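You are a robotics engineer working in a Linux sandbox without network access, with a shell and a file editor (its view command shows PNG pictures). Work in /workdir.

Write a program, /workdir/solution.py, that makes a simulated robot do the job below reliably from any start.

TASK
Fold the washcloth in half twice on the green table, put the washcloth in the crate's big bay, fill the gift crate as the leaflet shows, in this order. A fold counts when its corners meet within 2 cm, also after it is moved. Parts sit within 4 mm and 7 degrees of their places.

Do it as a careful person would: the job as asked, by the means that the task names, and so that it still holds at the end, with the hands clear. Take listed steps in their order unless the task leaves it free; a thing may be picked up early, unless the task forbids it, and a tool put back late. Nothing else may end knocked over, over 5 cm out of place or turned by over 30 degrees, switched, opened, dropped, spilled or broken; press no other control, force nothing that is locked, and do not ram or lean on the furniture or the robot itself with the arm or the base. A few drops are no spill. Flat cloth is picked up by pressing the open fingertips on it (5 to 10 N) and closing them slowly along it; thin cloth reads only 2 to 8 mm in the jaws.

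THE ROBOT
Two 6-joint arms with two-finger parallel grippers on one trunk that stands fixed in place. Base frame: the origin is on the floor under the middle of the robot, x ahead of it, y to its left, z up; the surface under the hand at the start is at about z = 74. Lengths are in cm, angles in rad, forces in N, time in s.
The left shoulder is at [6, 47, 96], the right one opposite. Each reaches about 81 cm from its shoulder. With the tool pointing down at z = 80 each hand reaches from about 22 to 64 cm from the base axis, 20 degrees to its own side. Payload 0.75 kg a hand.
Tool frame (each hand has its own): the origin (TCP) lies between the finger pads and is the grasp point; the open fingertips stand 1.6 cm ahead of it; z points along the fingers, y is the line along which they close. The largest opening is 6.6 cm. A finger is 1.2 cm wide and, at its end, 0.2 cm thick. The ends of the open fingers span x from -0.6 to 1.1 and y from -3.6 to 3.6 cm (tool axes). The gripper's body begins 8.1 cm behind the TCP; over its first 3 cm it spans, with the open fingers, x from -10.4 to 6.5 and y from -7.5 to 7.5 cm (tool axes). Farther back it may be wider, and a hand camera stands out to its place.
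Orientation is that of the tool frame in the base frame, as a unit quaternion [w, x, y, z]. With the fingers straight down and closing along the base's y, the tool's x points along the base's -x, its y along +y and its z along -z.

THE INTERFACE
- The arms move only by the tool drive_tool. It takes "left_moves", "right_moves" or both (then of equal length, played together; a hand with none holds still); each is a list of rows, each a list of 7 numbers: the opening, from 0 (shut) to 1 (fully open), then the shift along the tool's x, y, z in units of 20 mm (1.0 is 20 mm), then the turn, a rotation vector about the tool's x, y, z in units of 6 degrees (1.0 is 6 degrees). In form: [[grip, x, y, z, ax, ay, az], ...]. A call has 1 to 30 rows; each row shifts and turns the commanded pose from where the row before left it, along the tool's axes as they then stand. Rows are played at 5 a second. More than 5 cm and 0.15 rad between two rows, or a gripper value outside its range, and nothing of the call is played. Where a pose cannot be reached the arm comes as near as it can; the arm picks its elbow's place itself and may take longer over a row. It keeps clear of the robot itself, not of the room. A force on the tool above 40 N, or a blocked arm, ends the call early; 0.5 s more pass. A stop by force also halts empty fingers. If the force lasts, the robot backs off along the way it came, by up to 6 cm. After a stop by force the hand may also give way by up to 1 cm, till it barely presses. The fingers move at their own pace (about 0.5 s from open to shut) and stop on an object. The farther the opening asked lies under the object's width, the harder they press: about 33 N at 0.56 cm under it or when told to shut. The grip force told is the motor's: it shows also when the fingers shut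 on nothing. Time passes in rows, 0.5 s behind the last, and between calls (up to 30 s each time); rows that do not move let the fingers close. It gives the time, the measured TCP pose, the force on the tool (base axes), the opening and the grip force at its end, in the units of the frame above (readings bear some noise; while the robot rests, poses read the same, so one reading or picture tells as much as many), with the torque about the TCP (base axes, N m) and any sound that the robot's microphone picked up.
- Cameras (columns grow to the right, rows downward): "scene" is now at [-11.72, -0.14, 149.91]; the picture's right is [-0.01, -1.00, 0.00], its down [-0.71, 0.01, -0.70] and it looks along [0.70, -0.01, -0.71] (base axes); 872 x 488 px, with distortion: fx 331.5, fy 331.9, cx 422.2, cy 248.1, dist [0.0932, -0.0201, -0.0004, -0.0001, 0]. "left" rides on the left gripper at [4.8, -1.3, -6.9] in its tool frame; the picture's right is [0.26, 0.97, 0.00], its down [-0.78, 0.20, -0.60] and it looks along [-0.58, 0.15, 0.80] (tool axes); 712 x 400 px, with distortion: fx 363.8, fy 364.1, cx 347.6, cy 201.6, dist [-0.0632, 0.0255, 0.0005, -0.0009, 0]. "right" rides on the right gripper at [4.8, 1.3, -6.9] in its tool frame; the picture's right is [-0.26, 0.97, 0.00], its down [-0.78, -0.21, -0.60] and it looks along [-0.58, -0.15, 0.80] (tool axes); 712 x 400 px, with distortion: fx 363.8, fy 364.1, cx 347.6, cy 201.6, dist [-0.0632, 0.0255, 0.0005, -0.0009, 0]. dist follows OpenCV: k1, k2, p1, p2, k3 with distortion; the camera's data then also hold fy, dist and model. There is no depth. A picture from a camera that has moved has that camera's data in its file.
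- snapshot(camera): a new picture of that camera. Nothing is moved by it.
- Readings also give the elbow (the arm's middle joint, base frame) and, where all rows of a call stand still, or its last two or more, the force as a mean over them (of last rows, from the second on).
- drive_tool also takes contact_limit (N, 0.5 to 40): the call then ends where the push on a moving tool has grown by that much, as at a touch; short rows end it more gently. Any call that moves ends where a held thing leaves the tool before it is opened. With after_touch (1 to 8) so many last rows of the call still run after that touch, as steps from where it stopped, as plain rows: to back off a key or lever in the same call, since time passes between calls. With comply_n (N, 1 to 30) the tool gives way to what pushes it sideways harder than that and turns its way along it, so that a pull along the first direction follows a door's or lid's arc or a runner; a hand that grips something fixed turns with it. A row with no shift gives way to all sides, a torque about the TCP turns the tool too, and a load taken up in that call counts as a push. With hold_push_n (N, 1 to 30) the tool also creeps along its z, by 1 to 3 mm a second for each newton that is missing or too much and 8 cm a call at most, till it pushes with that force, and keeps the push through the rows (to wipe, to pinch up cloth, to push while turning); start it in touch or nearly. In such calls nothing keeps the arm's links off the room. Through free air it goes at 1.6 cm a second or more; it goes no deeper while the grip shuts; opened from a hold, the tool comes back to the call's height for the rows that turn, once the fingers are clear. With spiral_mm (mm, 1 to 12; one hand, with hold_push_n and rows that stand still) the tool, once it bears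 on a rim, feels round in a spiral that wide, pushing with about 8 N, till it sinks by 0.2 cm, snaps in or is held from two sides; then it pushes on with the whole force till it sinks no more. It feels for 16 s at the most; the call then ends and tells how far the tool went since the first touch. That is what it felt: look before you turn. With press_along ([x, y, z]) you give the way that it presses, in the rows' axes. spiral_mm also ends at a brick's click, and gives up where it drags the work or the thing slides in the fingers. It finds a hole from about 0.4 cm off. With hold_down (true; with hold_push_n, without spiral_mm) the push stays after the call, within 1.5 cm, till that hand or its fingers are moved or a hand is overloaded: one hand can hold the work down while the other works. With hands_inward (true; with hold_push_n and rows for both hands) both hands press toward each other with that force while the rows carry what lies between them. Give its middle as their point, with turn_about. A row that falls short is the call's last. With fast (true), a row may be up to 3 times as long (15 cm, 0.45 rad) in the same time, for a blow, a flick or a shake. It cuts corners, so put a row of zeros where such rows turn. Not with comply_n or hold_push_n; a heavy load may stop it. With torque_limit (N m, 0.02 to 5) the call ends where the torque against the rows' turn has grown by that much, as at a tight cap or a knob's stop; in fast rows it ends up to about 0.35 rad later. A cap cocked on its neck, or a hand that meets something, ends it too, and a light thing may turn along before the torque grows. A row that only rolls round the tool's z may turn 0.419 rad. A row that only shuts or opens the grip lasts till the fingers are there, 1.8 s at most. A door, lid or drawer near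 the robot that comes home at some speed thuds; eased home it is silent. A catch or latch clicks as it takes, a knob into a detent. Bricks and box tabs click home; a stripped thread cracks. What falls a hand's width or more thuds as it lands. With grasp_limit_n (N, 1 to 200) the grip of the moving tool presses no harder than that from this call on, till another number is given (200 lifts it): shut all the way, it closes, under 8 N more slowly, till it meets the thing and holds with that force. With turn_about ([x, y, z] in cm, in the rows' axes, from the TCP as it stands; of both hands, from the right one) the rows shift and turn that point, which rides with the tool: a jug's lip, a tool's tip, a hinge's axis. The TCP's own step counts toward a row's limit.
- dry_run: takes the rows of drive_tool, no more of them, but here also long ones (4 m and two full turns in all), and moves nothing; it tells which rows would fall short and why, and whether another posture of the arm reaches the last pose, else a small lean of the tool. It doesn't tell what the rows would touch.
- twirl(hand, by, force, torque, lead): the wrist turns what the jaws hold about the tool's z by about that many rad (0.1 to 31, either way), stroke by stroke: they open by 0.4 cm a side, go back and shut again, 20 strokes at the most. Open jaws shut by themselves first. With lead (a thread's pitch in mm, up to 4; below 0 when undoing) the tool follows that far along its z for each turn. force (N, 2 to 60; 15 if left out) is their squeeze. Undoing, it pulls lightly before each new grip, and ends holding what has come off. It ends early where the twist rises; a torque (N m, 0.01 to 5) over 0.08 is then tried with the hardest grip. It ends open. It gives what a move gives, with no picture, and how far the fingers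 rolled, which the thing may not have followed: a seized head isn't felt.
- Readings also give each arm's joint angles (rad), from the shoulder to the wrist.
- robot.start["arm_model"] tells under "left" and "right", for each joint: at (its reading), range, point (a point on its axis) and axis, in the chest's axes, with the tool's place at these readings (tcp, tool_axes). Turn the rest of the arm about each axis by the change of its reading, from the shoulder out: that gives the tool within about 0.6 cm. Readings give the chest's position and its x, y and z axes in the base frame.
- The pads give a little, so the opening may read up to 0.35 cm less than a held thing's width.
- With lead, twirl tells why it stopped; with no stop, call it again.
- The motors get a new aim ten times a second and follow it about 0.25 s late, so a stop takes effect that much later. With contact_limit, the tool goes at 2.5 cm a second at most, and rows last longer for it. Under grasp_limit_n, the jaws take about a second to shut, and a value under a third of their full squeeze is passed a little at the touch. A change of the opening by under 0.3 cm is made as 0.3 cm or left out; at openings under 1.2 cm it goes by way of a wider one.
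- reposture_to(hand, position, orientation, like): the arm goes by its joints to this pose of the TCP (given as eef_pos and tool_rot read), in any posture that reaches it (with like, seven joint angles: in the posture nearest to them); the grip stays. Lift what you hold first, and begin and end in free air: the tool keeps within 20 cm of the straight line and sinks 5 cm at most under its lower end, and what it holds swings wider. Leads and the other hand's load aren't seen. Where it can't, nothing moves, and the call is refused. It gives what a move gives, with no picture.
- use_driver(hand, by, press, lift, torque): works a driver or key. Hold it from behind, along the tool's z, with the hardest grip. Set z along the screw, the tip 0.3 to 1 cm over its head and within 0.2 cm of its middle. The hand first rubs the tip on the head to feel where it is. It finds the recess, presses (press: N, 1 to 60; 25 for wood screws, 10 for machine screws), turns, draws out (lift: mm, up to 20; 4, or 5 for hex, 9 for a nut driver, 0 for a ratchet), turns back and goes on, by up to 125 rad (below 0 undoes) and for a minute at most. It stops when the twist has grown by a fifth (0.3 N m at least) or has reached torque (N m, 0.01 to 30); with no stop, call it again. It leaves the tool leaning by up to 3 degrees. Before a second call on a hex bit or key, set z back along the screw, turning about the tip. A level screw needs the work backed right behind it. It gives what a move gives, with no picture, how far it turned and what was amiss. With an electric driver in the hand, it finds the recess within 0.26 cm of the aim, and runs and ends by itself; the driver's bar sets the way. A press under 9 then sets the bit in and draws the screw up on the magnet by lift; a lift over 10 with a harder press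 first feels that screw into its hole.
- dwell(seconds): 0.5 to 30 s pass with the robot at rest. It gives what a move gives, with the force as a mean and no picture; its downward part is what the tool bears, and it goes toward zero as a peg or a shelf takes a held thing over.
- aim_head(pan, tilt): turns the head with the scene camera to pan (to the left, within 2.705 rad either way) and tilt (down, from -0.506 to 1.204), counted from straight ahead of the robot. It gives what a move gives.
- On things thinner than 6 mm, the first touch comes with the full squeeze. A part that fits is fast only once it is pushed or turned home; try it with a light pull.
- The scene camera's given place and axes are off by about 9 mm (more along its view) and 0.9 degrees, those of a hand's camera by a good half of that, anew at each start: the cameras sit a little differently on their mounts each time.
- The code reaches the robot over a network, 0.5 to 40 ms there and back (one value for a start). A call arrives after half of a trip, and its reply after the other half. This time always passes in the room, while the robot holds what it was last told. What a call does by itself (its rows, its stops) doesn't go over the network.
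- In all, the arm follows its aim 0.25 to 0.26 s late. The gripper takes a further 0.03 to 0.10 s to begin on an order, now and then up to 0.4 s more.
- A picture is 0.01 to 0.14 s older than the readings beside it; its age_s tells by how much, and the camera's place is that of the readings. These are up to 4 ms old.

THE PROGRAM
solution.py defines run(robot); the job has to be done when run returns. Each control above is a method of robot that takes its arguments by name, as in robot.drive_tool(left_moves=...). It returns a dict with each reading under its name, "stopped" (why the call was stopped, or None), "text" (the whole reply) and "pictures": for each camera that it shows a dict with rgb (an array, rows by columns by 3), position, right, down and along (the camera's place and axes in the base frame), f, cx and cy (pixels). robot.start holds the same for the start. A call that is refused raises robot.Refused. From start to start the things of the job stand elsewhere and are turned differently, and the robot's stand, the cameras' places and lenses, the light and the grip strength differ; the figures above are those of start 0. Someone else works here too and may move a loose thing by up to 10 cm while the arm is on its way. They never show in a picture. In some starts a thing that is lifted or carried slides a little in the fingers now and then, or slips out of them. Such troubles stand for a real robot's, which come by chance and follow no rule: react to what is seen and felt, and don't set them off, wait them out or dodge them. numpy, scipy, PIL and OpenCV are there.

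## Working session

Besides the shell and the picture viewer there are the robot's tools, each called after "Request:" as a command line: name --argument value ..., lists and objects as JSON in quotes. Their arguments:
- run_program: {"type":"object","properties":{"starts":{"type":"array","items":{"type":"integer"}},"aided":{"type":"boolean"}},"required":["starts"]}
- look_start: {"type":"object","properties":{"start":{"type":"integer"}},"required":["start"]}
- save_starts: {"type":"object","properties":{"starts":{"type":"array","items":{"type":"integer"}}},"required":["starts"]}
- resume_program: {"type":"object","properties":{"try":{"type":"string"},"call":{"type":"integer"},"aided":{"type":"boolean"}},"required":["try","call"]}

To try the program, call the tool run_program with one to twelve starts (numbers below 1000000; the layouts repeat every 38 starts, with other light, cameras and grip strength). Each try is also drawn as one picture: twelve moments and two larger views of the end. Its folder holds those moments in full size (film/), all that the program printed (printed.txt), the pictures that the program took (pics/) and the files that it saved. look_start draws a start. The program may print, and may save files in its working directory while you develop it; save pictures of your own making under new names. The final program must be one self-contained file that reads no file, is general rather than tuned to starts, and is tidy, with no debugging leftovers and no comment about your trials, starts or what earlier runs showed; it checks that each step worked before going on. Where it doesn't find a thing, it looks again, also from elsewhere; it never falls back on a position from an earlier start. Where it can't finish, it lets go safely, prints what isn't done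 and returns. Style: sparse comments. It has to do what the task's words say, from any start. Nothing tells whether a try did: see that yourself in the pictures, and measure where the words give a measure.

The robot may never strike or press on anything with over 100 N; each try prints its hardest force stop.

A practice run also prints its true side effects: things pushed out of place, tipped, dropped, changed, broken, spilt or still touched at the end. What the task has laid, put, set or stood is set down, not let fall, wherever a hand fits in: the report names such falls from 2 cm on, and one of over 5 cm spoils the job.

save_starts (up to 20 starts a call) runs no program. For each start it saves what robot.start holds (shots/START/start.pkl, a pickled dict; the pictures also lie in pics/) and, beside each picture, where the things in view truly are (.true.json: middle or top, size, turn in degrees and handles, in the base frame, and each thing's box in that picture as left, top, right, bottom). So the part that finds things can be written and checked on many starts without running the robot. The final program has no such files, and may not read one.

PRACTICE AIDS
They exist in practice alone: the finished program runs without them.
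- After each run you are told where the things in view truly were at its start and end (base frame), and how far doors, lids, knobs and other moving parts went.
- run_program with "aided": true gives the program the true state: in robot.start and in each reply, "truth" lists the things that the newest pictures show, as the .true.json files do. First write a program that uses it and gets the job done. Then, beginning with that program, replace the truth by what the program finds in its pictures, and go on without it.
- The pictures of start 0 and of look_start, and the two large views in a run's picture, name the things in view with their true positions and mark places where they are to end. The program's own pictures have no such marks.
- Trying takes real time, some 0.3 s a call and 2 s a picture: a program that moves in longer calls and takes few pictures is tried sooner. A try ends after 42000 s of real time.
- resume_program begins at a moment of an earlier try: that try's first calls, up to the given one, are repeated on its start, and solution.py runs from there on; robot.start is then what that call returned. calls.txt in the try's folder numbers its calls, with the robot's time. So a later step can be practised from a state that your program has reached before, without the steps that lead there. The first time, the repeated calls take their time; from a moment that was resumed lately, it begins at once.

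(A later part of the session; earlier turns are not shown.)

```bash
cd /workdir && cat src/f_cloth.py
```

```text
from src.e_setup import *


# The washcloth

SHEET = 29.6
SKEW = 28
STRIP = np.array([(x, y, z) for y in np.linspace(-15.4, 15.4, 22) for x in np.linspace(-2, 21, 17)
                  for z in ((0.5,) if x < 14 else (1.2, 5))])


def sharp_corner(P, corner, inward):
    """Where the two edges that leave a corner of an outline meet."""
    lines = []
    for turn in (45, -45):
        d = rz(turn)[:2, :2] @ inward
        n = vec(-d[1], d[0])
        along, off, fit = (P - corner) @ d, (P - corner) @ n, vec(0, 0)
        for within in (1.5, 0.6, 0.25):
            m = (along > 1) & (along < 6) & (np.abs(off - np.polyval(fit, along)) < np.minimum(within, 0.8 * along))
            if m.sum() < 15 or np.ptp(along[m]) < 1.5:
                return corner
            fit = np.polyfit(along[m], off[m], 1)
        lines.append((n - fit[0] * d, fit[1]))
    return corner + np.linalg.solve([line[0] for line in lines], [line[1] for line in lines])


def squared(P):
    """The frame of the smallest rectangle round an outline, its x most nearly ahead, and the outline in it."""
    middle, _, _, yaw = rectangle(P)
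    T = pose((*middle, TABLE), rexp(Z * ((yaw + np.pi / 4) % (np.pi / 2) - np.pi / 4)))
    return T, apply(inv(T), P)


def ends(Q, row, within=1.2):
    """The right and the left end of an outline along one of its rows; NaN where it does not show."""
    y = Q[np.abs(Q[:, 0] - row) < within, 1]
    return [np.median(y[m]) if m.sum() > 3 else np.nan for m in (y < y.min(initial=99) + 0.8, y > y.max(initial=-99) - 0.8)]


def edge_pose(T, row, y, height, roll, lean):
    """Fingertips at a place of the frame T, closing along its y; a roll swings them that way."""
    return T @ tip_pose(vec(row, y, height), rx(roll) @ facing(0, lean))


def edge_pinch(T, row, edge, lean, opening, bunch, heights, rolls):
    """Poses for a pinch in which one finger pins the cloth while the other pushes its edge up against it."""
    return [edge_pose(T, row, edge - 0.55 + (opening + k * (opening - bunch)) / 2, np.interp(k, (0, 1), heights),
                      np.interp(k, (0, 1), rolls), lean) for k in np.linspace(0, 1, 11)]


def crease_pinch(T, row, edge, lean):
    return edge_pinch(T, row, edge, lean, 6.5, 1.6, (0.6, 0.8), (8, 12))


def fold_way(T, row, right, middle, lean):
    """Poses that carry the strip's right end from above its middle over to the left end."""
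    stop = 2 * middle - right - 4.95
    return [edge_pose(T, row + 0.3, y, height, roll, lean)
            for y, height, roll in ((middle - 6, 9, 10), (middle, 9, 18), (stop - 3, 6, 27), (stop, 2.6, 30))]


def followed(before, after):
    """How the left end of an outline has moved."""
    after = after[after[:, 1] > after[:, 1].max() - 9]
    M, tree = pose(Y * (after[:, 1].max() - before[:, 1].max())), cKDTree(before)
    for _ in range(40):
        gap, nearest = tree.query(apply(inv(M), after))
        near = gap <= np.percentile(gap, 90)
        P, Q = before[nearest[near]], after[near]
        C = (P - P.mean(0)).T @ (Q - Q.mean(0))
        R = rexp(Z * np.arctan2(C[0, 1] - C[1, 0], C[0, 0] + C[1, 1]))
        M = pose(Q.mean(0) - R @ P.mean(0), R)
    return M


def drape_way(arm, T, half, lean):
    """Poses that lay the hanging cloth down toward the robot; a flat descent keeps its edges from tucking in."""
    return [T @ tip_pose(vec(x, arm.side * half, height), ry(-tilt) @ facing(-90 * arm.side, lean))
            for x, height, tilt in ((19, 15.8, 12), (18, 14.8, 15), (9.6, 11.8, 25), (0, 1.2, 30))]


class Folding(Setup):
    def outline(self, height, bare=False):
        """The cloth's outline in the scene camera's picture; with bare, only where the table shows beside it."""
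        view = self.world.look()
        mask = cv2.morphologyEx(view.mask("cloth").astype(np.uint8), cv2.MORPH_OPEN, np.ones((3, 3)))
        if mask.sum() < 300:
            return np.zeros((0, 3))
        warm = view.img[..., 0] + view.img[..., 1] - 2 * view.img[..., 2]
        level = (np.median(warm[mask > 0]) + np.median(warm[view.mask("table")])) / 2
        warm = np.where(cv2.dilate(mask, np.ones((5, 5))) > 0, warm, 0)
        warm = np.where(cv2.morphologyEx(mask, cv2.MORPH_CLOSE, np.ones((7, 7))) > 0, np.maximum(warm, level + 20), warm)
        uv = (blobs(cv2.resize(warm.astype(np.float32), None, fx=3, fy=3) > level, 0)[0] - 1) / 3
        if bare:
            uv = uv[view.sample(uv, cv2.blur(view.mask("table").astype(np.float32), (7, 7))) > 0.2]
        return on_plane(view, self.world.camera(view), uv, TABLE + height)

    def pinch(self, poses, outline, opening, bunch, push, least):
        """Presses the open fingertips on the cloth, closes them along it and lifts. Tells whether all hands hold."""
        body = self.body
        above = {arm: shifted(T[0], 3.2 * Z) for arm, T in poses.items()}
        for arm in poses:
            arm.opening = opening
        self.travel(above)
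        body.settle(above, 0.2)
        now = self.outline(outline[0, 2] - TABLE, bare=True)
        if len(now) < 50 or np.median(cKDTree(outline).query(now)[0]) > 0.5:
            return False
        stopped = self.sweep({arm: T[:1] for arm, T in poses.items()}, 0.8)
        stopped = stopped or body.play({arm: [arm.aim] * 4 for arm in poses}, hold_push_n=push)
        stopped = stopped or body.play({arm: [arm.joints(U) for U in T[1:] + T[-1:]] for arm, T in poses.items()},
                                       {arm: [*np.linspace(opening, bunch, 11)[1:], 0] for arm in poses},
                                       hold_push_n=push)
        body.note("pinch", stopped, [(untwist(inv(T[-1]) @ arm.tool())[:3], arm.width) for arm, T in poses.items()])
        if stopped or min(arm.width for arm in poses) < least:
            body.play({arm: [arm.aim] * 2 for arm in poses}, {arm: [opening] for arm in poses})
        stopped = self.sweep({arm: [shifted(T[-1], 3.5 * Z)] for arm, T in poses.items()}, 1.2) or stopped
        for arm in poses:
            body.anchor(arm)
        body.note("lifted", stopped, [arm.width for arm in poses])
        return not stopped and all(least <= arm.width < bunch + 1 for arm in poses)

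    def strip_places(self):
        """Frames in which the cloth can be laid down as a strip and folded again, the roomiest first."""
        world, places = self.world, []
        crate = world.place("crate")
        finger = np.array([(x, -18.7, 0) for x in (6, 10.5)])
        for yaw in range(-20, 21, 5):
            for x in np.arange(27.5, 44, 1.5):
                for y in crate[1, 3] + np.arange(33, 41, 0.4):
                    T = pose((x, y, TABLE), rz(yaw))
                    P = apply(T, STRIP)
                    if P[:, 0].min() > world.front + 1:
                        room = min(1.2, world.clearance(P, floor=False) + 0.3,
                                   apply(inv(crate) @ T, finger)[:, 1].min() - 17.0)
                        places.append((room - 0.015 * abs(yaw) - 0.03 * x - 0.02 * y, room, T))
        for _, room, T in sorted(places, key=lambda place: -place[0]):
            if room > -0.5 and self.second_plan(T, 6.8, -15.4, 0) is not None:
                yield T

    def second_plan(self, T, row, right, middle):
        """The pinch for the second fold, its lean, and the frame to which the strip is drawn to be within reach."""
        arm = self.right
        for least, lean in ((least, lean) for least in (0.2, -0.2) for lean in (5, 15, 25)):
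            pinch = edge_pinch(T, row, right, lean, 5.4, 0.9, (0.3, 0.4), (4, 8))
            for pull in np.arange(0, 13, 1.5) if self.fits(arm, pinch[:1], 5.4, least=least) else ():
                U = T @ pose(-pull * Y)
                way = fold_way(U, row, right, middle, lean)
                if self.fits(arm, [*way, shifted(way[-1], 5 * T[:3, 1])], 1) and self.fits(
                        arm, crease_pinch(U, row, middle + 1.5, max(lean, 12))[::10], 6.5):
                    return pinch, lean, U
        return None

    def drape_plan(self, T, corners):
        """For both hands: poses that pinch the cloth on its middle line, and those that lay it down."""
        pinches = {}
        for arm, (near, far) in ((self.left, corners[[0, 3]]), (self.right, corners[[1, 2]])):
            pinches[arm] = []
            for least, inset, lean in product((0.5, 0.1), (3.5, 4.5, 5.5), (9, 13, 5, 17, 21, 25, 29)):
                p = vec(*(near + far) / 2 - (0.1, arm.side * inset), 0.25 + 0.88 * np.sin(np.radians(lean - 5)))
                pinch = [T @ tip_pose(p, facing(-90 * arm.side - SKEW * max(0, 1 - k / 9), lean)) for k in range(11)]
                if self.fits(arm, [pinch[0], pinch[-1]], 5, least=least) and arm.reaches(shifted(pinch[-1], 10 * Z)):
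                    pinches[arm].append((pinch, SHEET / 2 - inset, lean))
        for strip in self.strip_places() if all(pinches.values()) else ():
            plan = {}
            for arm in self.arms:
                for pinch, half, lean in pinches[arm][:14]:
                    way = drape_way(arm, strip, half, lean)
                    if self.fits(arm, way, 1):
                        plan[arm] = pinch, [shifted(pinch[-1], 10 * Z), *way]
                        break
            if len(plan) == 2:
                return plan
        raise Trouble("there is no room to fold the washcloth")

    def fold_first(self, outline):
        """Lifts the cloth by its middle line, so that the halves hang together, and lays it down.
        The fingers start askew: that shifts the halves by what the outer one loses in the second fold."""
        T, Q = squared(outline)
        Q = Q[:, :2]
        corners = np.array([sharp_corner(Q, Q[np.argmax(Q @ d)], -unit(vec(*d)))
                            for d in ((-1, 1), (-1, -1), (1, -1), (1, 1))])
        plan = self.drape_plan(T, corners)
        if self.pinch({arm: plan[arm][0] for arm in plan}, outline, 5.0, 0, 9, 0.15):
            if not self.sweep({arm: plan[arm][1][:2] for arm in plan}, 2.0):
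                self.sweep({arm: plan[arm][1][2:] for arm in plan})
        self.body.play({arm: [arm.aim] * 3 + arm.line(shifted(arm.target(), 4 * Z), step=1.5) for arm in plan},
                       {arm: [1, 1.8] for arm in plan})

    def fold_second(self, outline):
        """Carries the strip's right end over until the crease lies on the strip's middle."""
        arm = self.right
        T, Q = squared(outline)
        row = Q[:, 0].max() - 6.7
        (right, _), (_, left), middle = ends(Q, row), ends(Q, row - 3, 2.5), np.mean(ends(Q, row + 4))
        plan = self.second_plan(T, row, right, middle)
        if plan is None:
            raise Trouble("there is no room for the second fold")
        pinch, lean, drawn = plan
        if self.pinch({arm: pinch}, outline, 5.4, 0.9, 7, 0.53) and not self.sweep(
                {arm: fold_way(drawn, row, right, middle, lean)[:1]}):
            T = T @ followed(Q, apply(inv(T), self.outline(outline[0, 2] - TABLE, bare=True)))
            self.body.note("drawn", untwist(inv(drawn) @ T), row, right, middle, left)
            stopped = self.sweep({arm: fold_way(T, row, right, middle, lean)[1:]})
            for _ in range(0 if stopped else 2):
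                Q = apply(inv(T), self.outline(1.2, bare=True))
                crease, end = ends(Q[Q[:, 1] < middle + 4], row + 0.5, 2)[0], ends(Q, row - 3, 2.5)[1]
                short = 2 * (middle + np.nan_to_num(end - left) - crease)
                self.body.note("crease", crease, middle, end - left, short)
                goal = shifted(arm.target(), min(short, 2.5) * T[:3, 1])
                if not short > 0.6 or not arm.reaches(goal @ pose((0, 2.2, 0))):
                    break
                self.sweep({arm: [goal]}, 0.6)
        self.release(arm, 5.0, 1)

    def release(self, arm, opening, side):
        """Opens while the finger that lies on the cloth stays where it is, and draws back."""
        T, widths = arm.target(), np.linspace(min(arm.width, opening), opening, 5)
        path = [arm.joints(T @ pose(Y * side * (width - widths[0]) / 2)) for width in widths[1:]]
        path += arm.line(arm.tool(path[-1]) @ pose(-7 * Z), start=path[-1])
        self.body.play({arm: path}, {arm: widths[1:]})

    def stow(self, outline):
        """Takes the folded cloth by its last crease and draws it over the crate's rim into the big bay,
        just so far that its loose edges slide down the wall, which squares them."""
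        arm, world = self.right, self.world
        T, Q = squared(outline)

        def way(lean, x=1.3, end=5.5):
            return [edge_pose(world.place("crate"), x, y, height, roll, lean) for y, height, roll in
                    ((22, 7.3, 10), (14.1, 7.3, 5), (8.5, 4.3, 5), (end, 1.9, 8))]

        for lean in (5, 12, 19, 26):
            pinch = crease_pinch(T, 0, ends(Q, 0)[0], lean)
            if self.fits(arm, [pinch[0], pinch[-1], shifted(pinch[-1], 3.5 * Z)], 6.5) and self.fits(arm, way(lean), 1.5):
                break
        else:
            raise Trouble("the folded washcloth is out of reach")
        end = 5.5
        if self.pinch({arm: pinch}, outline, 6.5, 1.6, 7, 0.7) and not self.sweep({arm: way(lean)[:1]}):
            world.track(world.look(), "crate")
            Q = apply(inv(world.place("crate")), self.outline(1.3))
            x, y, _ = max(Q[Q[:, 1] > 26], key=lambda p: p[0] + p[1], default=(8.6, 28.5, 0))
            self.body.note("trailing", x, y)
            end = np.interp(y, (27.8, 29.1, 30.2), (6.3, 4.3, 3.2))
            self.sweep({arm: way(lean, np.clip(10.2 - x, 0.8, 2.3), end)[1:]})
        self.release(arm, 6.4, max(-1, (1.7 - end) / 2.5))

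    def smooth(self):
        """Strokes the upper layers of the stowed cloth toward the bay's corner."""
        arm, crate = self.right, self.world.place("crate")
        above, *stroke = (crate @ tip_pose(vec(*p), facing(45)) for p in
                          ((4.6, 9.7, 6), (4.6, 9.7, 1.9), (5.9, 12.4, 1.9), (5.9, 12.4, 6)))
        arm.opening = 0
        self.travel({arm: above})
        self.body.go(arm, *stroke, step=0.6)
        arm.opening = OPEN

    def pack_cloth(self):
        """Does to the cloth whatever its shape shows to be next."""
        folds = 0
        for _ in range(10):
            self.survey()
            for pan in PANS:
                self.gaze(pan)
                outline = self.outline((0.3, 0.8, 1.3)[folds])
                if len(outline):
                    break
            else:
                raise Trouble("the washcloth was not found")
            T, Q = squared(outline)
            size = np.ptp(Q[:, :2], axis=0)
            self.body.note("cloth", T[:2, 3], size)
            if folds == 2 and (np.abs(apply(inv(self.world.place("crate")), T[:3, 3])[:2] - (0, 6.7)) < 4).all():
                return self.smooth()
            halved = size < 0.65 * SHEET
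            folds = int(halved.sum())
            if (size < np.where(halved, 0.42, 0.85) * SHEET).any() or (halved[1] and not halved[0]):
                raise Trouble("the washcloth lies crumpled")
            (self.fold_first, self.fold_second, self.stow)[folds](outline)
        raise Trouble("the washcloth could not be picked up")
```

```bash
cd /workdir && cat src/a_base.py src/c_robot.py
```

```text
from itertools import product

import numpy as np
import cv2
from scipy.spatial import cKDTree
from scipy.spatial.transform import Rotation

TABLE = 74.0
DOWN = np.diag([-1.0, 1.0, -1.0])
SIDE = {"left": 1.0, "right": -1.0}
X, Y, Z = np.eye(3)


def vec(*v):
    return np.array(v, float)


def unit(v):
    return v / (np.linalg.norm(v, axis=-1, keepdims=True) + 1e-12)


def rexp(v):
    return cv2.Rodrigues(np.asarray(v, float))[0]


def rlog(R):
    return Rotation.from_matrix(R).as_rotvec()


def rx(deg):
    return rexp(X * np.radians(deg))


def ry(deg):
    return rexp(Y * np.radians(deg))


def rz(deg):
    return rexp(Z * np.radians(deg))


def pose(p=(0, 0, 0), R=np.eye(3)):
    T = np.eye(4)
    T[:3, :3], T[:3, 3] = R, p
    return T


def inv(T):
    return pose(-T[:3, :3].T @ T[:3, 3], T[:3, :3].T)


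def apply(T, P):
    return np.asarray(P, float) @ T[:3, :3].T + T[:3, 3]


def twist(v):
    return pose(v[:3], rexp(v[3:]))


def untwist(T):
    return np.r_[T[:3, 3], rlog(T[:3, :3])]


def shifted(T, d):
    return pose(T[:3, 3] + d, T[:3, :3])


def blend(A, B, t):
    R = A[:3, :3] @ rexp(t * rlog(A[:3, :3].T @ B[:3, :3]))
    return pose(A[:3, 3] + t * (B[:3, 3] - A[:3, 3]), R)
from src.b_vision import *


# Arms

LOW = vec(-3.054, -1.815, 0.035, -3.054, -1.833, -3.054)
HIGH = vec(3.054, 1.222, 3.107, 3.054, 2.199, 3.054)
EASY_LOW = vec(-1.7, -1.3, 0.5, -2.6, 0.3, -2.93)
EASY_HIGH = vec(1.7, 1.15, 2.8, 2.6, 2.12, 2.93)
UPPER, FORE, HAND = vec(5.955, 0, 30), 30.0, 19.97
OPEN = 6.6
FINGER_LINES = (((0.877, 0.244, 1.45), (1.62, 1.802, -2.2)), ((0.3, -0.016, 1.516), (-0.3, -0.013, 1.494)),
                ((-0.139, -0.005, 1.45), (-1.956, 0.496, -3.6)))
FINGER_HULLS = (
    [(0.85, -0.02, 1.55), (0.85, 0.25, 1.55), (-0.2, -0.02, 1.55), (-0.2, 0.25, 1.55), (1.7, 1.95, -2.5),
     (1.9, 0.45, -3.6), (1.9, 2.3, -3.6), (-2.6, 0.6, -5.4), (-2.6, 2.3, -5.4)],
    [(x, y, z) for y in (0.45, 2.55) for x, z in ((1.9, -3.6), (2.6, -4.35), (2.9, -5.2), (2.7, -6.2), (-2.6, -6.2))])


def prism(outline, half, step=1.2):
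    """Points round an outline in x and z, drawn out to either side in y."""
    corners = np.array(outline, float)
    rim = np.vstack([np.linspace(a, b, int(np.linalg.norm(b - a) / step) + 1, endpoint=False)
                     for a, b in zip(corners, np.roll(corners, -1, 0))])
    return np.array([(x, y, z) for x, z in rim for y in np.linspace(-half, half, int(2 * half / step) + 2)])


FINGER = np.array([(x, y, z) for z in np.linspace(1.6, -8, 17)
                   for x in np.linspace(np.interp(-z, (-1.6, 3.6, 5), (-0.4, -2.4, -2.8)),
                                        np.interp(-z, (-1.6, 2.4, 3.6), (0.9, 1.9, 2.9)), 4)
                   for y in np.linspace(np.interp(-z, (0, 3.6), (0, 0.4)), np.interp(-z, (-1.6, 3.6), (0.27, 2.5)), 4)])
PALM = (prism([(-2.7, -8.1), (2.8, -8.1), (2.8, -10.7), (-2.7, -10.7)], 7.5),
        prism([(2.8, -8.3), (4.3, -7.6), (5.3, -6.8), (6.6, -8.2), (5.5, -9.4), (2.8, -9.2)], 2.2),
        prism([(-3.2, -11), (-6.2, -11.4), (-10.4, -9.7), (-11.4, -12), (-7.3, -14), (-3.2, -14)], 2.3))


class Trouble(Exception):
    pass


class Slip(Trouble):
    pass


def shoulder(name):
    return vec(6, 47 * SIDE[name], 96)


def links(name, q):
    s = -SIDE[name]
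    T = pose(shoulder(name), rexp(Z * s * q[0]))
    out = [T]
    for p, turn in ((0 * Z, Y * q[1]), (UPPER, Y * q[2]), (FORE * Z, Z * s * q[3]), (0 * Z, Y * q[4]),
                    (HAND * Z, Z * s * q[5])):
        T = T @ pose(p, rexp(turn))
        out.append(T)
    return out


def forward(name, q):
    return links(name, q)[-1]


def inverse(name, T):
    s = -SIDE[name]
    w = T[:3, 3] - HAND * T[:3, 2] - shoulder(name)
    upper, bend = np.linalg.norm(UPPER), np.arctan2(UPPER[0], UPPER[2])
    c = (w @ w - upper ** 2 - FORE ** 2) / (2 * upper * FORE)
    elbow = np.arccos(np.clip(c, -1, 1))
    lean = np.arctan2(np.hypot(w[0], w[1]), w[2]) - np.arctan2(FORE * np.sin(elbow), upper + FORE * np.cos(elbow))
    pan = np.arctan2(w[1], w[0])
    W = (rexp(Z * pan) @ rexp(Y * (lean + elbow))).T @ T[:3, :3]
    return vec(s * pan, lean - bend, elbow + bend, s * np.arctan2(W[1, 2], W[0, 2]),
               np.arccos(np.clip(W[2, 2], -1, 1)), s * np.arctan2(W[2, 1], -W[2, 0]))


def slopes(f, n, h=1e-4):
    """Twist of the pose f(x), in its own frame, for each part of x near 0."""
    back = inv(f(np.zeros(n)))
    return np.array([untwist(back @ f(h * e)) for e in np.eye(n)]).T / h


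class Arm:
    """An arm whose poses are true ones: the readings' errors, once estimated, are taken out."""

    def __init__(self, name):
        self.name, self.side = name, SIDE[name]
        self.error = np.zeros(18)
        along, right = unit(vec(-0.577, 0.153 * self.side, 0.802)), unit(vec(0.256 * self.side, 0.967, 0))
        down = unit(np.cross(along, right))
        self.mount = pose((4.76, -1.26 * self.side, -7.0), np.c_[np.cross(down, along), down, along])
        self.way, self.trim = np.zeros(6), np.zeros(6)
        self.opening = OPEN
        self.travel, self.load = np.zeros(6), np.zeros((0, 3))
        self.q = self.aim = self.command = self.width = self.force = None
        self.lost = True

    def read(self, reply):
        q = np.delete(np.array(reply[self.name + "_joint angles"], float), 2)
        T = forward(self.name, q)
        J = T[:3, :3] @ slopes(lambda d: forward(self.name, q + d), 6)[:3]
        self.q = q + J.T @ np.linalg.solve(J @ J.T + 100 * np.eye(3), reply[self.name + "_eef_pos"] - T[:3, 3])
        self.width = reply[self.name + "_grip_width"]
        self.force = np.array(reply[self.name + "_wrist_force"], float)

    def base(self, error):
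        return pose(shoulder(self.name)) @ twist(error[:6]) @ pose(-shoulder(self.name))

    def tool(self, q=None, error=None):
        error = self.error if error is None else error
        return self.base(error) @ forward(self.name, (self.q if q is None else q) + error[6:12] + error[12:])

    def camera(self):
        return self.tool() @ self.mount

    def target(self):
        return self.tool(self.aim)

    def joints(self, T):
        return inverse(self.name, inv(self.base(self.error)) @ T) - self.error[6:12] - self.error[12:]

    def reaches(self, T, spare=0.0):
        q = self.joints(T)
        return bool((q > EASY_LOW + spare).all() and (q < EASY_HIGH - spare).all())

    def stretch(self, q):
        return np.linalg.norm((links(self.name, q)[3][:3, 3] - shoulder(self.name))[:2])

    def order(self, q):
        """The pose to command so that the joints, with their sag and friction, come to q."""
        reach = self.stretch(q)
        sag = vec(0, -0.45 * reach, -5.5, 0, -3, 0)
        friction = vec(1.6, 0.8 + 0.23 * reach, 5.3, 2.6, 3.5, 2.0)
        self.way = np.where(np.abs(q - self.aim) > 7e-4, np.sign(q - self.aim), self.way)
        self.travel += np.abs(q - self.aim)
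        self.aim = q
        return forward(self.name, np.clip(q + (sag + friction * self.way) / 1000 + self.trim, LOW + 0.02, HIGH - 0.02))

    def line(self, *poses, start=None, step=3.0, turn=0.1):
        """Joint angles, a row apart, along straight lines through the poses."""
        start = self.aim if start is None else start
        path, A = [], self.tool(start)
        for B in poses:
            d = untwist(inv(A) @ B)
            n = int(max(np.linalg.norm(d[:3]) / step, np.linalg.norm(d[3:]) / turn)) + 1
            path += [self.joints(blend(A, B, (i + 1) / n)) for i in range(n)]
            A = B
        steps = np.abs(np.diff([start, *path], axis=0))
        if steps.max() > 0.6 or np.min(path, 0)[2] < 0.25 or (np.abs(np.array(path)[:, [3, 5]]) > 3.03).any():
            raise Trouble(f"the {self.name} arm cannot follow a path")
        return path

    def swing(self, goal, start=None, step=3.0, turn=0.1):
        """Joint angles, a row apart, as the joints turn evenly to those of goal."""
        start = self.aim if start is None else start
        T = [self.tool(start + (goal - start) * t) for t in np.linspace(0, 1, 7)]
        d = np.array([untwist(inv(a) @ b) for a, b in zip(T, T[1:])])
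        n = int(6 * max(np.linalg.norm(d[:, :3], axis=1).max() / step, np.linalg.norm(d[:, 3:], axis=1).max() / turn))
        return [start + (goal - start) * t for t in np.linspace(0, 1, n + 2)[1:]]

    def eased(self, path):
        """Far out, the shoulder stalls unless it rises slowly."""
        rows = []
        for a, b in zip([self.aim, *path], path):
            n = int(max(0, a[1] - b[1]) / np.interp(self.stretch(a), (48, 53, 56), (0.15, 0.04, 0.018))) + 1
            rows += list(np.linspace(a, b, n + 1)[1:])
        return rows

    def finger_points(self, points, width=None):
        half = Y * (self.width if width is None else width) / 2
        return [(np.array(points, float) + half) * (1, s, 1) for s in (-1, 1)]

    def hull(self, q, width=None):
        """Points of the hand and forearm, each with a radius, in the base frame."""
        frames = [self.base(self.error) @ T for T in links(self.name, q + self.error[6:12] + self.error[12:])]
        P = apply(frames[5], np.vstack([*self.finger_points(FINGER, self.opening if width is None else width),
                                        *PALM, self.load]))
        wrist = frames[3][:3, 3]
        spine = np.vstack([np.linspace(apply(frames[5], -13 * Z), wrist, 3), np.linspace(wrist, frames[2][:3, 3], 9)])
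        return np.vstack([P, spine]), np.r_[np.zeros(len(P)), 3.5, 4.0, np.full(len(spine) - 2, 4.5)]

    def mask_fingers(self, view):
        for hull in FINGER_HULLS:
            for P in self.finger_points(hull):
                C = apply(inv(self.mount), P)
                C[:, 2] = np.maximum(C[:, 2], 0.3)
                view.cover((C[:, None] + np.linspace(0, 1, 9)[:, None, None, None] * (C[None] - C[:, None])).reshape(-1, 3))

    def mask_arm(self, view, camera):
        """Leaves this arm out of another camera's picture."""
        frames = [inv(camera) @ self.base(self.error) @ T for T in links(self.name, self.q + self.error[6:12])]
        for P in (*self.finger_points(FINGER), *PALM):
            view.cover(apply(frames[5], P))
        joints = [apply(frames[5], -12 * Z), *(frames[i][:3, 3] for i in (3, 2, 1))]
        ball = 4.5 * unit(np.array(list(product((-1, 0, 1), repeat=3)), float))
        for a, b in zip(joints, joints[1:]):
            view.cover((np.linspace(a, b, 6)[:, None] + ball).reshape(-1, 3))

    def fit_mount(self, view):
        """Finds how the camera sits on the hand from the outline of the open fingers."""
        view.free[:] = True
        P, D, step = [], [], []
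        for (a, b), n, sign in zip(np.array(FINGER_LINES), (30, 8, 30), (-1, 1, 1)):
            for s, p in zip((-1, 1), self.finger_points(a + np.linspace(0.03, 1, n)[:, None] * (b - a))):
                P.append(p)
                D.append(np.tile(unit(b - a) * (1, s, 1), (n, 1)))
                step.append(np.full((n, 3), 60.0 * s * sign))
        edges = np.vstack(P), np.vstack(D), np.vstack(step), np.ones(sum(map(len, P)))
        J = slopes(lambda d: inv(self.mount @ twist(d)), 6)
        cov = J @ np.diag(vec(0.4, 0.4, 0.65, 0.006, 0.006, 0.006) ** 2) @ J.T
        nominal = inv(self.mount)
        fits = [fit_edges(view, M, edges, cov) for M in search_edges(view, nominal, edges, cov)]
        M, _, share = max(fits, key=lambda fit: fit[2])
        if share > 0.7:
            self.mount = inv(fit_edges(view, M, edges, cov, (2, 1.5, 1), nominal)[0])
        return share > 0.7


class Body:
    """Moves both arms."""

    def __init__(self, robot):
        self.robot = robot
        self.left, self.right = self.arms = Arm("left"), Arm("right")
        for arm in self.arms:
            arm.read(robot.start)
            arm.aim, arm.command = arm.q, forward(arm.name, arm.q)

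    def note(self, *words):
        pass

    def call(self, control, **arguments):
        reply = getattr(self.robot, control)(**arguments)
        for arm in self.arms:
            arm.read(reply)
        return reply

    def anchor(self, arm):
        """Rows are relative; a move by the joints sets the commanded pose anew. Failing that, it is estimated."""
        arm.aim, arm.trim = arm.q, np.zeros(6)
        T = arm.command = arm.order(arm.q)
        x, y, z, w = Rotation.from_matrix(T[:3, :3]).as_quat().tolist()
        try:
            self.call("reposture_to", hand=arm.name, position=T[:3, 3].tolist(), orientation=[w, x, y, z])
        except self.robot.Refused:
            arm.lost = True
        else:
            arm.lost = False

    def play(self, paths, openings=None, **options):
        """Plays joint paths of one or both arms together. Gives why it stopped early, or None."""
        count = max(map(len, paths.values()))
        for first in range(0, count, 30):
            moves = {}
            for arm, path in paths.items():
                rows = moves[arm.name + "_moves"] = []
                for i in range(first, min(first + 30, count)):
                    if openings and arm in openings:
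                        arm.opening = openings[arm][min(i, len(openings[arm]) - 1)]
                    T = arm.order(path[min(i, len(path) - 1)])
                    d = untwist(inv(arm.command) @ T)
                    d /= max(1, np.linalg.norm(d[:3]) / 4.9, np.linalg.norm(d[3:]) / 0.148)
                    arm.command = arm.command @ twist(d)
                    rows.append(np.r_[np.clip(arm.opening / OPEN, 0, 1), d[:3] / 2, d[3:] / np.radians(6)].tolist())
            stopped = self.call("drive_tool", **moves, **options)["stopped"]
            for arm in paths:
                if stopped or np.abs(arm.q - arm.aim).max() > 0.15:
                    arm.aim, arm.command, arm.lost = arm.q, forward(arm.name, arm.q), True
                    stopped = stopped or "fell short"
            if stopped:
                return stopped
        return None

    def go(self, arm, *poses, step=3.0, turn=0.1):
        return self.play({arm: arm.line(*poses, step=step, turn=turn)})

    def settle(self, goals, within=0.1, tries=4):
        """In free air, trims the commands until the tools rest at their goals."""
        for _ in range(tries):
            paths = {}
            for arm, T in goals.items():
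                miss = untwist(inv(arm.tool()) @ T)
                if np.linalg.norm(miss[:3]) + 8 * np.linalg.norm(miss[3:]) > within:
                    arm.trim = np.clip(arm.trim + np.clip(arm.aim - arm.q, -0.02, 0.02), -0.04, 0.04)
                    arm.aim = arm.q
                    paths[arm] = arm.line(T)
            if not paths or self.play(paths):
                return

    def grip(self, arm, opening, rows=2, **options):
        return self.play({arm: [arm.aim] * rows}, {arm: [opening]}, **options)
```

```bash
cd /workdir && cat src/e_setup.py src/i_job.py; cat full.py spy.py kit.py m25.py res.sh lg.sh
```

```text
from src.d_world import *


# Getting ready

PLATFORM = Shape([(-30, 18.3, -60, 60, 0, 83.1, "black")], step=50)
PARK = {name: pose((32, 50 * side, 99), DOWN) for name, side in SIDE.items()}
PANS = (-0.1, 0.3, -0.5)


def facing(yaw, lean=0.0):
    """Fingers down, camera looking toward yaw; a lean swings the fingertips that way."""
    return rz(yaw) @ ry(-lean) @ DOWN


def tip_pose(p, R):
    return pose(p - 1.6 * R[:, 2], R)


def bearing(arm, p):
    d = vec(*p[:2]) - shoulder(arm.name)[:2]
    return np.degrees(np.arctan2(d[1], d[0]))


def vantage(arm, target, R, distance, spot=(0, -0.3)):
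    """The tool's pose from which the hand's camera shows a target at a spot of its picture."""
    return pose(target - distance * R @ arm.mount[:3, :3] @ unit(vec(*spot, 1)) - R @ arm.mount[:3, 3], R)


class Setup:
    def __init__(self, robot):
        self.body = Body(robot)
        self.world = World(self.body)
        self.left, self.right = self.arms = self.body.arms
        self.pan = None

    def room(self, arm, q, width=None, without=(), floor=True):
        P, radius = arm.hull(q, width)
        return min(self.world.clearance(P, radius, without, floor), (PLATFORM.distance(P) - radius).min())

    def fits(self, arm, poses, width=None, without=(), least=0.3):
        """Tells whether an arm reaches all the poses and touches nothing there but the table."""
        return all(arm.reaches(T, 0.02) for T in poses) and all(
            self.room(arm, arm.joints(T), width, without, False) > least for T in poses)

    def apart(self, q_left, q_right):
        (P, r), (Q, s) = self.left.hull(q_left), self.right.hull(q_right)
        thin = cKDTree(P[r == 0]).query(Q)[0] - s
        thick = np.linalg.norm(P[r > 0][:, None] - Q, axis=2) - r[r > 0][:, None] - s
        return min(thin.min(), thick.min())

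    def raised(self, arm, T, height):
        """Joint angles for a pose higher up, and nearer or more upright where it has to be."""
        back = unit((shoulder(arm.name) - T[:3, 3]) * (1, 1, 0))
        up = shifted(T, Z * max(0, height - T[2, 3]))
        upright = pose(up[:3, 3], rexp(np.cross(T[:3, 2], -Z)) @ T[:3, :3])
        poses = (shifted(blend(up, upright, t), back * d) for d in range(0, 20, 2) for t in (0, 0.3, 0.6, 1))
        return arm.joints(next((U for U in poses if arm.reaches(U)), T))

    def route(self, arm, goal):
        """The lowest of a few ways to a goal that keeps clear of things."""
        here, end = arm.target(), arm.joints(goal)
        ends = [(T[:3, 3], self.room(arm, q)) for T, q in ((here, arm.aim), (goal, end))]
        ways = []
        for height in (0, 84, 89, 94, 100, 107):
            stops = [arm.aim] + [self.raised(arm, T, height) for T in (here, goal) if T[2, 3] < height - 1] + [end]
            spare = min(self.room(arm, q) - min(
                [2.0] + [room - 0.2 + 0.15 * np.linalg.norm(arm.tool(q)[:3, 3] - p) for p, room in ends])
                for a, b in zip(stops, stops[1:]) for q in arm.swing(b, a, step=2.0))
            ways.append((spare, [q for a, b in zip(stops, stops[1:]) for q in arm.swing(b, a, step=4.0, turn=0.135)]))
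            if spare >= 0:
                break
        spare, path = max(ways, key=lambda way: way[0])
        if spare < -1.0:
            raise Trouble(f"the {arm.name} arm has no free way")
        return path

    def travel(self, goals, last=None):
        """Takes hands to their goals; one of them may be held back to arrive last."""
        for _ in range(3):
            for arm in goals:
                if arm.lost:
                    self.body.anchor(arm)
            paths = {arm: arm.eased(self.route(arm, goal)) for arm, goal in goals.items()}
            if last:
                wait = max(len(path) for arm, path in paths.items() if arm is not last) + 4 - len(paths[last])
                paths[last] = [last.aim] * wait + paths[last]
            stopped = self.body.play(paths)
            if not stopped:
                return
            if "left the tool" in stopped:
                raise Slip("something has slipped out of the fingers")
            self.body.play({arm: arm.swing(arm.aim + (0, -0.07, -0.03, 0, 0.1, 0), step=0.9) for arm in goals})
        raise Trouble(f"an arm was stopped on its way ({stopped})")

    def sweep(self, keys, step=1.5, **options):
        """Moves hands in step with each other along straight lines through their poses."""
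        paths = {arm: [] for arm in keys}
        chains = {arm: [arm.target(), *poses] for arm, poses in keys.items()}
        for legs in zip(*(zip(chain, chain[1:]) for chain in chains.values())):
            moves = np.array([untwist(inv(A) @ B) for A, B in legs])
            n = int(max(np.linalg.norm(moves[:, :3], axis=1).max() / step,
                        np.linalg.norm(moves[:, 3:], axis=1).max() / 0.12)) + 1
            for arm, (A, B) in zip(keys, legs):
                paths[arm] += [arm.joints(blend(A, B, (i + 1) / n)) for i in range(n)]
        return self.body.play(paths, **options)

    def park(self, *arms):
        goals = {arm: PARK[arm.name] for arm in arms or self.arms
                 if arm.lost or not np.allclose(arm.target(), PARK[arm.name], atol=0.3)}
        if goals:
            self.travel(goals)

    def gaze(self, pan):
        if pan != self.pan:
            self.pan = pan
            self.body.call("aim_head", pan=pan, tilt=0.85)

    def overlook(self, arm, target, yaw, distance=30):
        """A pose from which a hand's camera shows a target, or None."""
        poses = (vantage(arm, target, facing(yaw, lean), distance) for lean in range(0, 60, 5))
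        return next((T for T in poses if arm.reaches(T)), None)

    def other_views(self):
        """Pictures from ever more places, for something that did not show."""
        for arm, x, y in ((self.right, 66, -45), (self.right, 64, -18), (self.right, 40, -33), (self.left, 45, 33),
                          (self.left, 58, 8)):
            T = self.overlook(arm, vec(x, y, TABLE + 3), bearing(arm, (x, y)), 36)
            if T is not None:
                self.park(*(other for other in self.arms if other is not arm))
                self.travel({arm: T})
                yield self.world.look(arm)
        self.park()
        for pan in (*PANS[1:], PANS[0]):
            self.gaze(pan)
            yield self.world.look()

    def survey(self):
        """With both hands parked, sees where everything stands now. Gives the jars that do not show."""
        world = self.world
        self.park()
        self.gaze(PANS[0])
        view = world.look()
        lost = [name for name in ("crate", "rack") if not world.track(view, name) and name not in world.found]
        if world.front is None:
            world.find_table(view)
        if world.leaflet is None:
            world.find_leaflet(view)
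        missing = [paint for paint in JARS if paint not in world.packed and not world.find_jar(view, paint)]
        for name in lost:
            if not any(world.find(view, name) for view in self.other_views()):
                raise Trouble(f"the {name} was not found")
        return missing

    def inspect(self, views):
        """Lets hands look at the crate or the rack: views gives each a name, a target and a heading."""
        goals = {arm: self.overlook(arm, target, yaw) for arm, (_, target, yaw) in views.items()}
        goals = {arm: T for arm, T in goals.items() if T is not None}
        if goals:
            self.travel(goals)
        for arm in goals:
            self.world.observe(self.world.look(arm), views[arm][0])

    def prepare(self):
        """Finds the things, and learns from several views how far the cameras and arms are off."""
        world = self.world
        self.park()
        for arm in self.arms:
            for yaw in (25, -25, None):
                if arm.fit_mount(world.look(arm)):
                    break
                if yaw is None:
                    raise Trouble(f"the {arm.name} camera does not show the fingers")
                self.travel({arm: pose((40, 35 * arm.side, 96), facing(yaw, -15))})
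        self.survey()
        crate, rack = (apply(world.place(name), 3 * Z) for name in ("crate", "rack"))
        for yaw in (0, 80, -80):
            self.inspect({self.left: ("rack", rack, -yaw), self.right: ("crate", crate, yaw)})
        self.park(self.right)
        self.inspect({self.left: ("crate", crate + 10 * Y, -70)})
        world.leaflet = None
from src.h_jars import *


# The job

class Job(Packing):
    def steps(self):
        plates = [(name, self.pack_plate, index) for index, name in enumerate(
            ("the long divider", "the first short divider", "the second short divider", "the gift card"))]
        jars = [(f"the {paint} jar", self.pack_jar, paint) for paint in JARS]
        return [("finding things", self.prepare), ("the washcloth", self.pack_cloth), *plates[:3], *jars, plates[3],
                ("clearing the hands", self.park)]

    def set_down(self, arm):
        """Lowers what a hand holds onto the nearest free spot of the table."""
        world, T = self.world, arm.target()
        if world.holder is arm and arm.width > 0.04:
            low = shifted(T, Z * (TABLE - apply(T, arm.load)[:, 2].min()))
            shifts = (table_spots(world.front + 6, 64, -45, 45, 3) - low[:3, 3]) * (1, 1, 0)
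            poses = (shifted(low, d) for d in shifts[np.argsort(np.linalg.norm(shifts, axis=1))])
            goal = next((U for U in poses if self.fits(arm, [U, shifted(U, 4 * Z)], OPEN, least=1.5)), None)
            if goal is not None:
                self.travel({arm: shifted(goal, 4 * Z)})
            self.body.play({arm: arm.line(low if goal is None else goal, step=0.5)}, contact_limit=15)

    def open_hand(self, arm):
        if self.world.holder is arm:
            self.world.drop()
        if arm.opening == 0:
            self.body.grip(arm, min(OPEN, arm.width + 1.2))
            self.body.go(arm, arm.target() @ pose(-7 * Z), step=1.8)

    def let_go(self):
        for arm, action in product(self.arms, (self.set_down, self.open_hand, self.park)):
            try:
                action(arm)
            except (Trouble, self.body.robot.Refused):
                continue


def run(robot):
    job = Job(robot)
    steps = job.steps()
    for done, (_, step, *arguments) in enumerate(steps):
        try:
            step(*arguments)
        except (Trouble, robot.Refused) as trouble:
            job.let_go()
            print(f"Stopped: {trouble}. Not done: {', '.join(name for name, *_ in steps[done:])}.")
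            return
Setup.fresh=False
def tc(job,tag):
    t=job.body.robot.truth.get('washcloth',[{}])[0]; C=np.array(t.get('own_corners',np.zeros((4,3))))
    D=C[:,None]-C; note('CORNERS',tag,C.ravel(),'xy',np.linalg.norm(D[...,:2],axis=2)[np.triu_indices(4,1)],'3d',np.linalg.norm(D,axis=2).max())
def traced(job):
    for name in ('fold_first','fold_second','stow'):
        def wrap(f,name=name):
            def g(*a):
                tc(job,'before '+name); checkpoint(job,'pre_'+name); f(*a)
            return g
        setattr(job,name,wrap(getattr(job,name)))
def do_steps(job,first=0,skip=(),last=99):
    traced(job)
    for k,(name,step,*a) in enumerate(job.steps()):
        if k<first or k in skip or k>last: continue
        try: step(*a)
        except (Trouble,job.body.robot.Refused) as e:
            note('TROUBLE',name,e); print('TROUBLE',name,e); checkpoint(job,f'trouble{k}'); job.let_go()
            if k in (0,2,3,4): return
        if k==1: tc(job,'end')
        note('DONE',name,job.body.robot.last['time']); checkpoint(job,f's{k}')
import pickle, time, traceback, os
np.set_printoptions(precision=2, suppress=True, linewidth=220)
LOG = open('log.txt', 'w'); TIMES = open('times.txt', 'w')
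def fmt(w):
    if isinstance(w, (float, np.floating)): return f'{w:.2f}'
    if isinstance(w, np.ndarray): return np.array2string(w, precision=2).replace('\n', '')
    if isinstance(w, (list, tuple)): return '(' + ' '.join(map(fmt, w)) + ')'
    return str(w)
class Spy:
    def __init__(s, robot): s.r, s.start, s.Refused, s.n, s.last, s.truth = robot, robot.start, robot.Refused, 0, robot.start, {}; s.keep(robot.start)
    def keep(s, r):
        t = r.get('truth')
        if t:
            new = {}
            for x in (t['things'] if isinstance(t, dict) else t): new.setdefault(x['name'], []).append(x)
            s.truth.update(new)
    def __getattr__(s, name):
        def f(**k):
            s.n += 1; t0 = time.time()
            try: r = getattr(s.r, name)(**k)
            except s.Refused as e:
                note('REFUSED', name, e); raise
            s.keep(r); TIMES.write(f"{s.n} {name} {r.get('time', 0):.1f} {time.time() - t0:.1f} {time.time() % 1e4:.0f}\n"); TIMES.flush()
            if 'time' in r: s.last = r
            if r.get('stopped'): note('STOPPED', name, r['stopped'])
            return r
        return f
SPY = [None]
def note(*w):
    LOG.write(f'{SPY[0].n:03d} ' + ' '.join(map(fmt, w)) + '\n'); LOG.flush()
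Body.note = lambda self, *w: note(*w)
def checkpoint(job, tag):
    r = job.body.robot; job.body.robot = None
    pickle.dump(job.__dict__, open(f'cp_{tag}.pkl', 'wb')) if False else pickle.dump(dump(job), open(f'cp_{tag}.pkl', 'wb'))
    job.body.robot = r; note('CHECKPOINT', tag, 'call', r.n)
def dump(job):
    import copy
    plain = lambda o: {k: v for k, v in o.__dict__.items() if is_plain(v)}
    return dict(job=plain(job), world=plain(job.world), body=plain(job.body), arms=[plain(a) for a in job.arms], holder=job.world.holder and job.world.holder.name, shapes={k:(v.boxes,v.tubes,v.step) for k,v in job.world.shapes.items()})
def is_plain(v):
    if isinstance(v, dict): return all(is_plain(k) and is_plain(x) for k, x in v.items())
    if isinstance(v, (list, tuple, set)): return all(map(is_plain, v))
    return v is None or isinstance(v, (np.ndarray, np.generic, str, int, float, bool))
def restore(job, path, call):
    d = pickle.loads(path); d['body'].pop('robot', None)
    if len(d['world']['x'])==48: d['world']['x']=np.r_[d['world']['x'],np.zeros(6)]; d['world']['cov']=np.pad(d['world']['cov'],(0,6)); d['world']['tones']=d['body'].pop('tones')
    for k,v in d.get('shapes',{}).items(): job.world.shapes[k]=Shape(*v)
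    job.__dict__.update(d['job']); job.world.__dict__.update(d['world']); job.body.__dict__.update(d['body'])
    for a, x in zip(job.arms, d['arms']):
        a.__dict__.update(x); a.error = job.world.x[PARTS[a.name]]
    job.world.holder=getattr(job,d['holder']) if d.get('holder') else None
    job.body.robot.n = call
def guarded(f):
    def run(robot):
        SPY[0] = Spy(robot)
        try: f(SPY[0])
        except Exception:
            LOG.write(traceback.format_exc()); LOG.flush(); print(traceback.format_exc()[-300:])
    return run
KIND={'long':'long divider','short':'short divider','card':'gift card'}
def truth_of(job):
    """held thing relative to the crate: truth minus estimate"""
    tr=job.body.robot.truth; w=job.world
    if not tr or w.grip is None: return ''
    if job.fresh: w.look()
    S=w.shapes['held']; P=inv(w.place('crate'))@w.place('held'); e=apply(P,S.middle)
    b=tr["crate's big bay"][0]; R=rz(b['yaw']+90); c=np.array(b['top'])-R@(0,6.7,.6)
    t=min((t for n in (*KIND.values(),*NAMES) for t in tr.get(n,[])),key=lambda t:np.linalg.norm(t['centre']-c-e))
    return 'true',(t['centre']-c)@R,'est',e,'yaw',t['yaw'],round(float(np.degrees(np.arctan2(P[1,0],P[0,0]))),1),'tilt',t.get('tilt'),round(float(np.degrees(np.arccos(min(1,P[2,2])))),1),'crate',c[:2]
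NAMES=('bath oil bottle','bath foam bottle','bath salt jar','body scrub jar','body butter jar','clay mask jar')
Setup.truth=truth_of; Setup.fresh=True
@guarded
def run(robot):
    do_steps(Job(robot))
#!/bin/bash
# res.sh RUN tag : embeds a checkpoint in tmp/res.py
python3 - $1 $2 <<'PY'
import sys,glob,base64,re
d=sorted(glob.glob('runs/'+sys.argv[1]+'*'))[0]
n=re.findall(r'CHECKPOINT '+sys.argv[2]+r' call (\d+)',open(d+'/log.txt').read())[-1]
b=base64.b64encode(open(f'{d}/cp_{sys.argv[2]}.pkl','rb').read()).decode()
open('tmp/res.py','w').write(f'''BLOB = "{b}"
def resumed(robot, cls):
    import base64
    job = cls.__new__(cls); keep = robot.start
    if 'left_joint angles' not in keep: robot.start = robot.dwell(seconds=0.5)
    job.__init__(robot); restore(job, base64.b64decode(BLOB), {n} + robot.n)
    return job
''')
print('resume',d,'call',n)
PY
#!/bin/bash
# lg.sh RUN [pattern]: short view of logs
for f in runs/$1*/log.txt; do echo "== $f"; grep -E "${2:-TROUBLE|STOPPED|REFUSED|CORNERS|DONE|wide|placed|seated|Error|line [0-9]}" $f | cut -c1-${3:-170}; done
```

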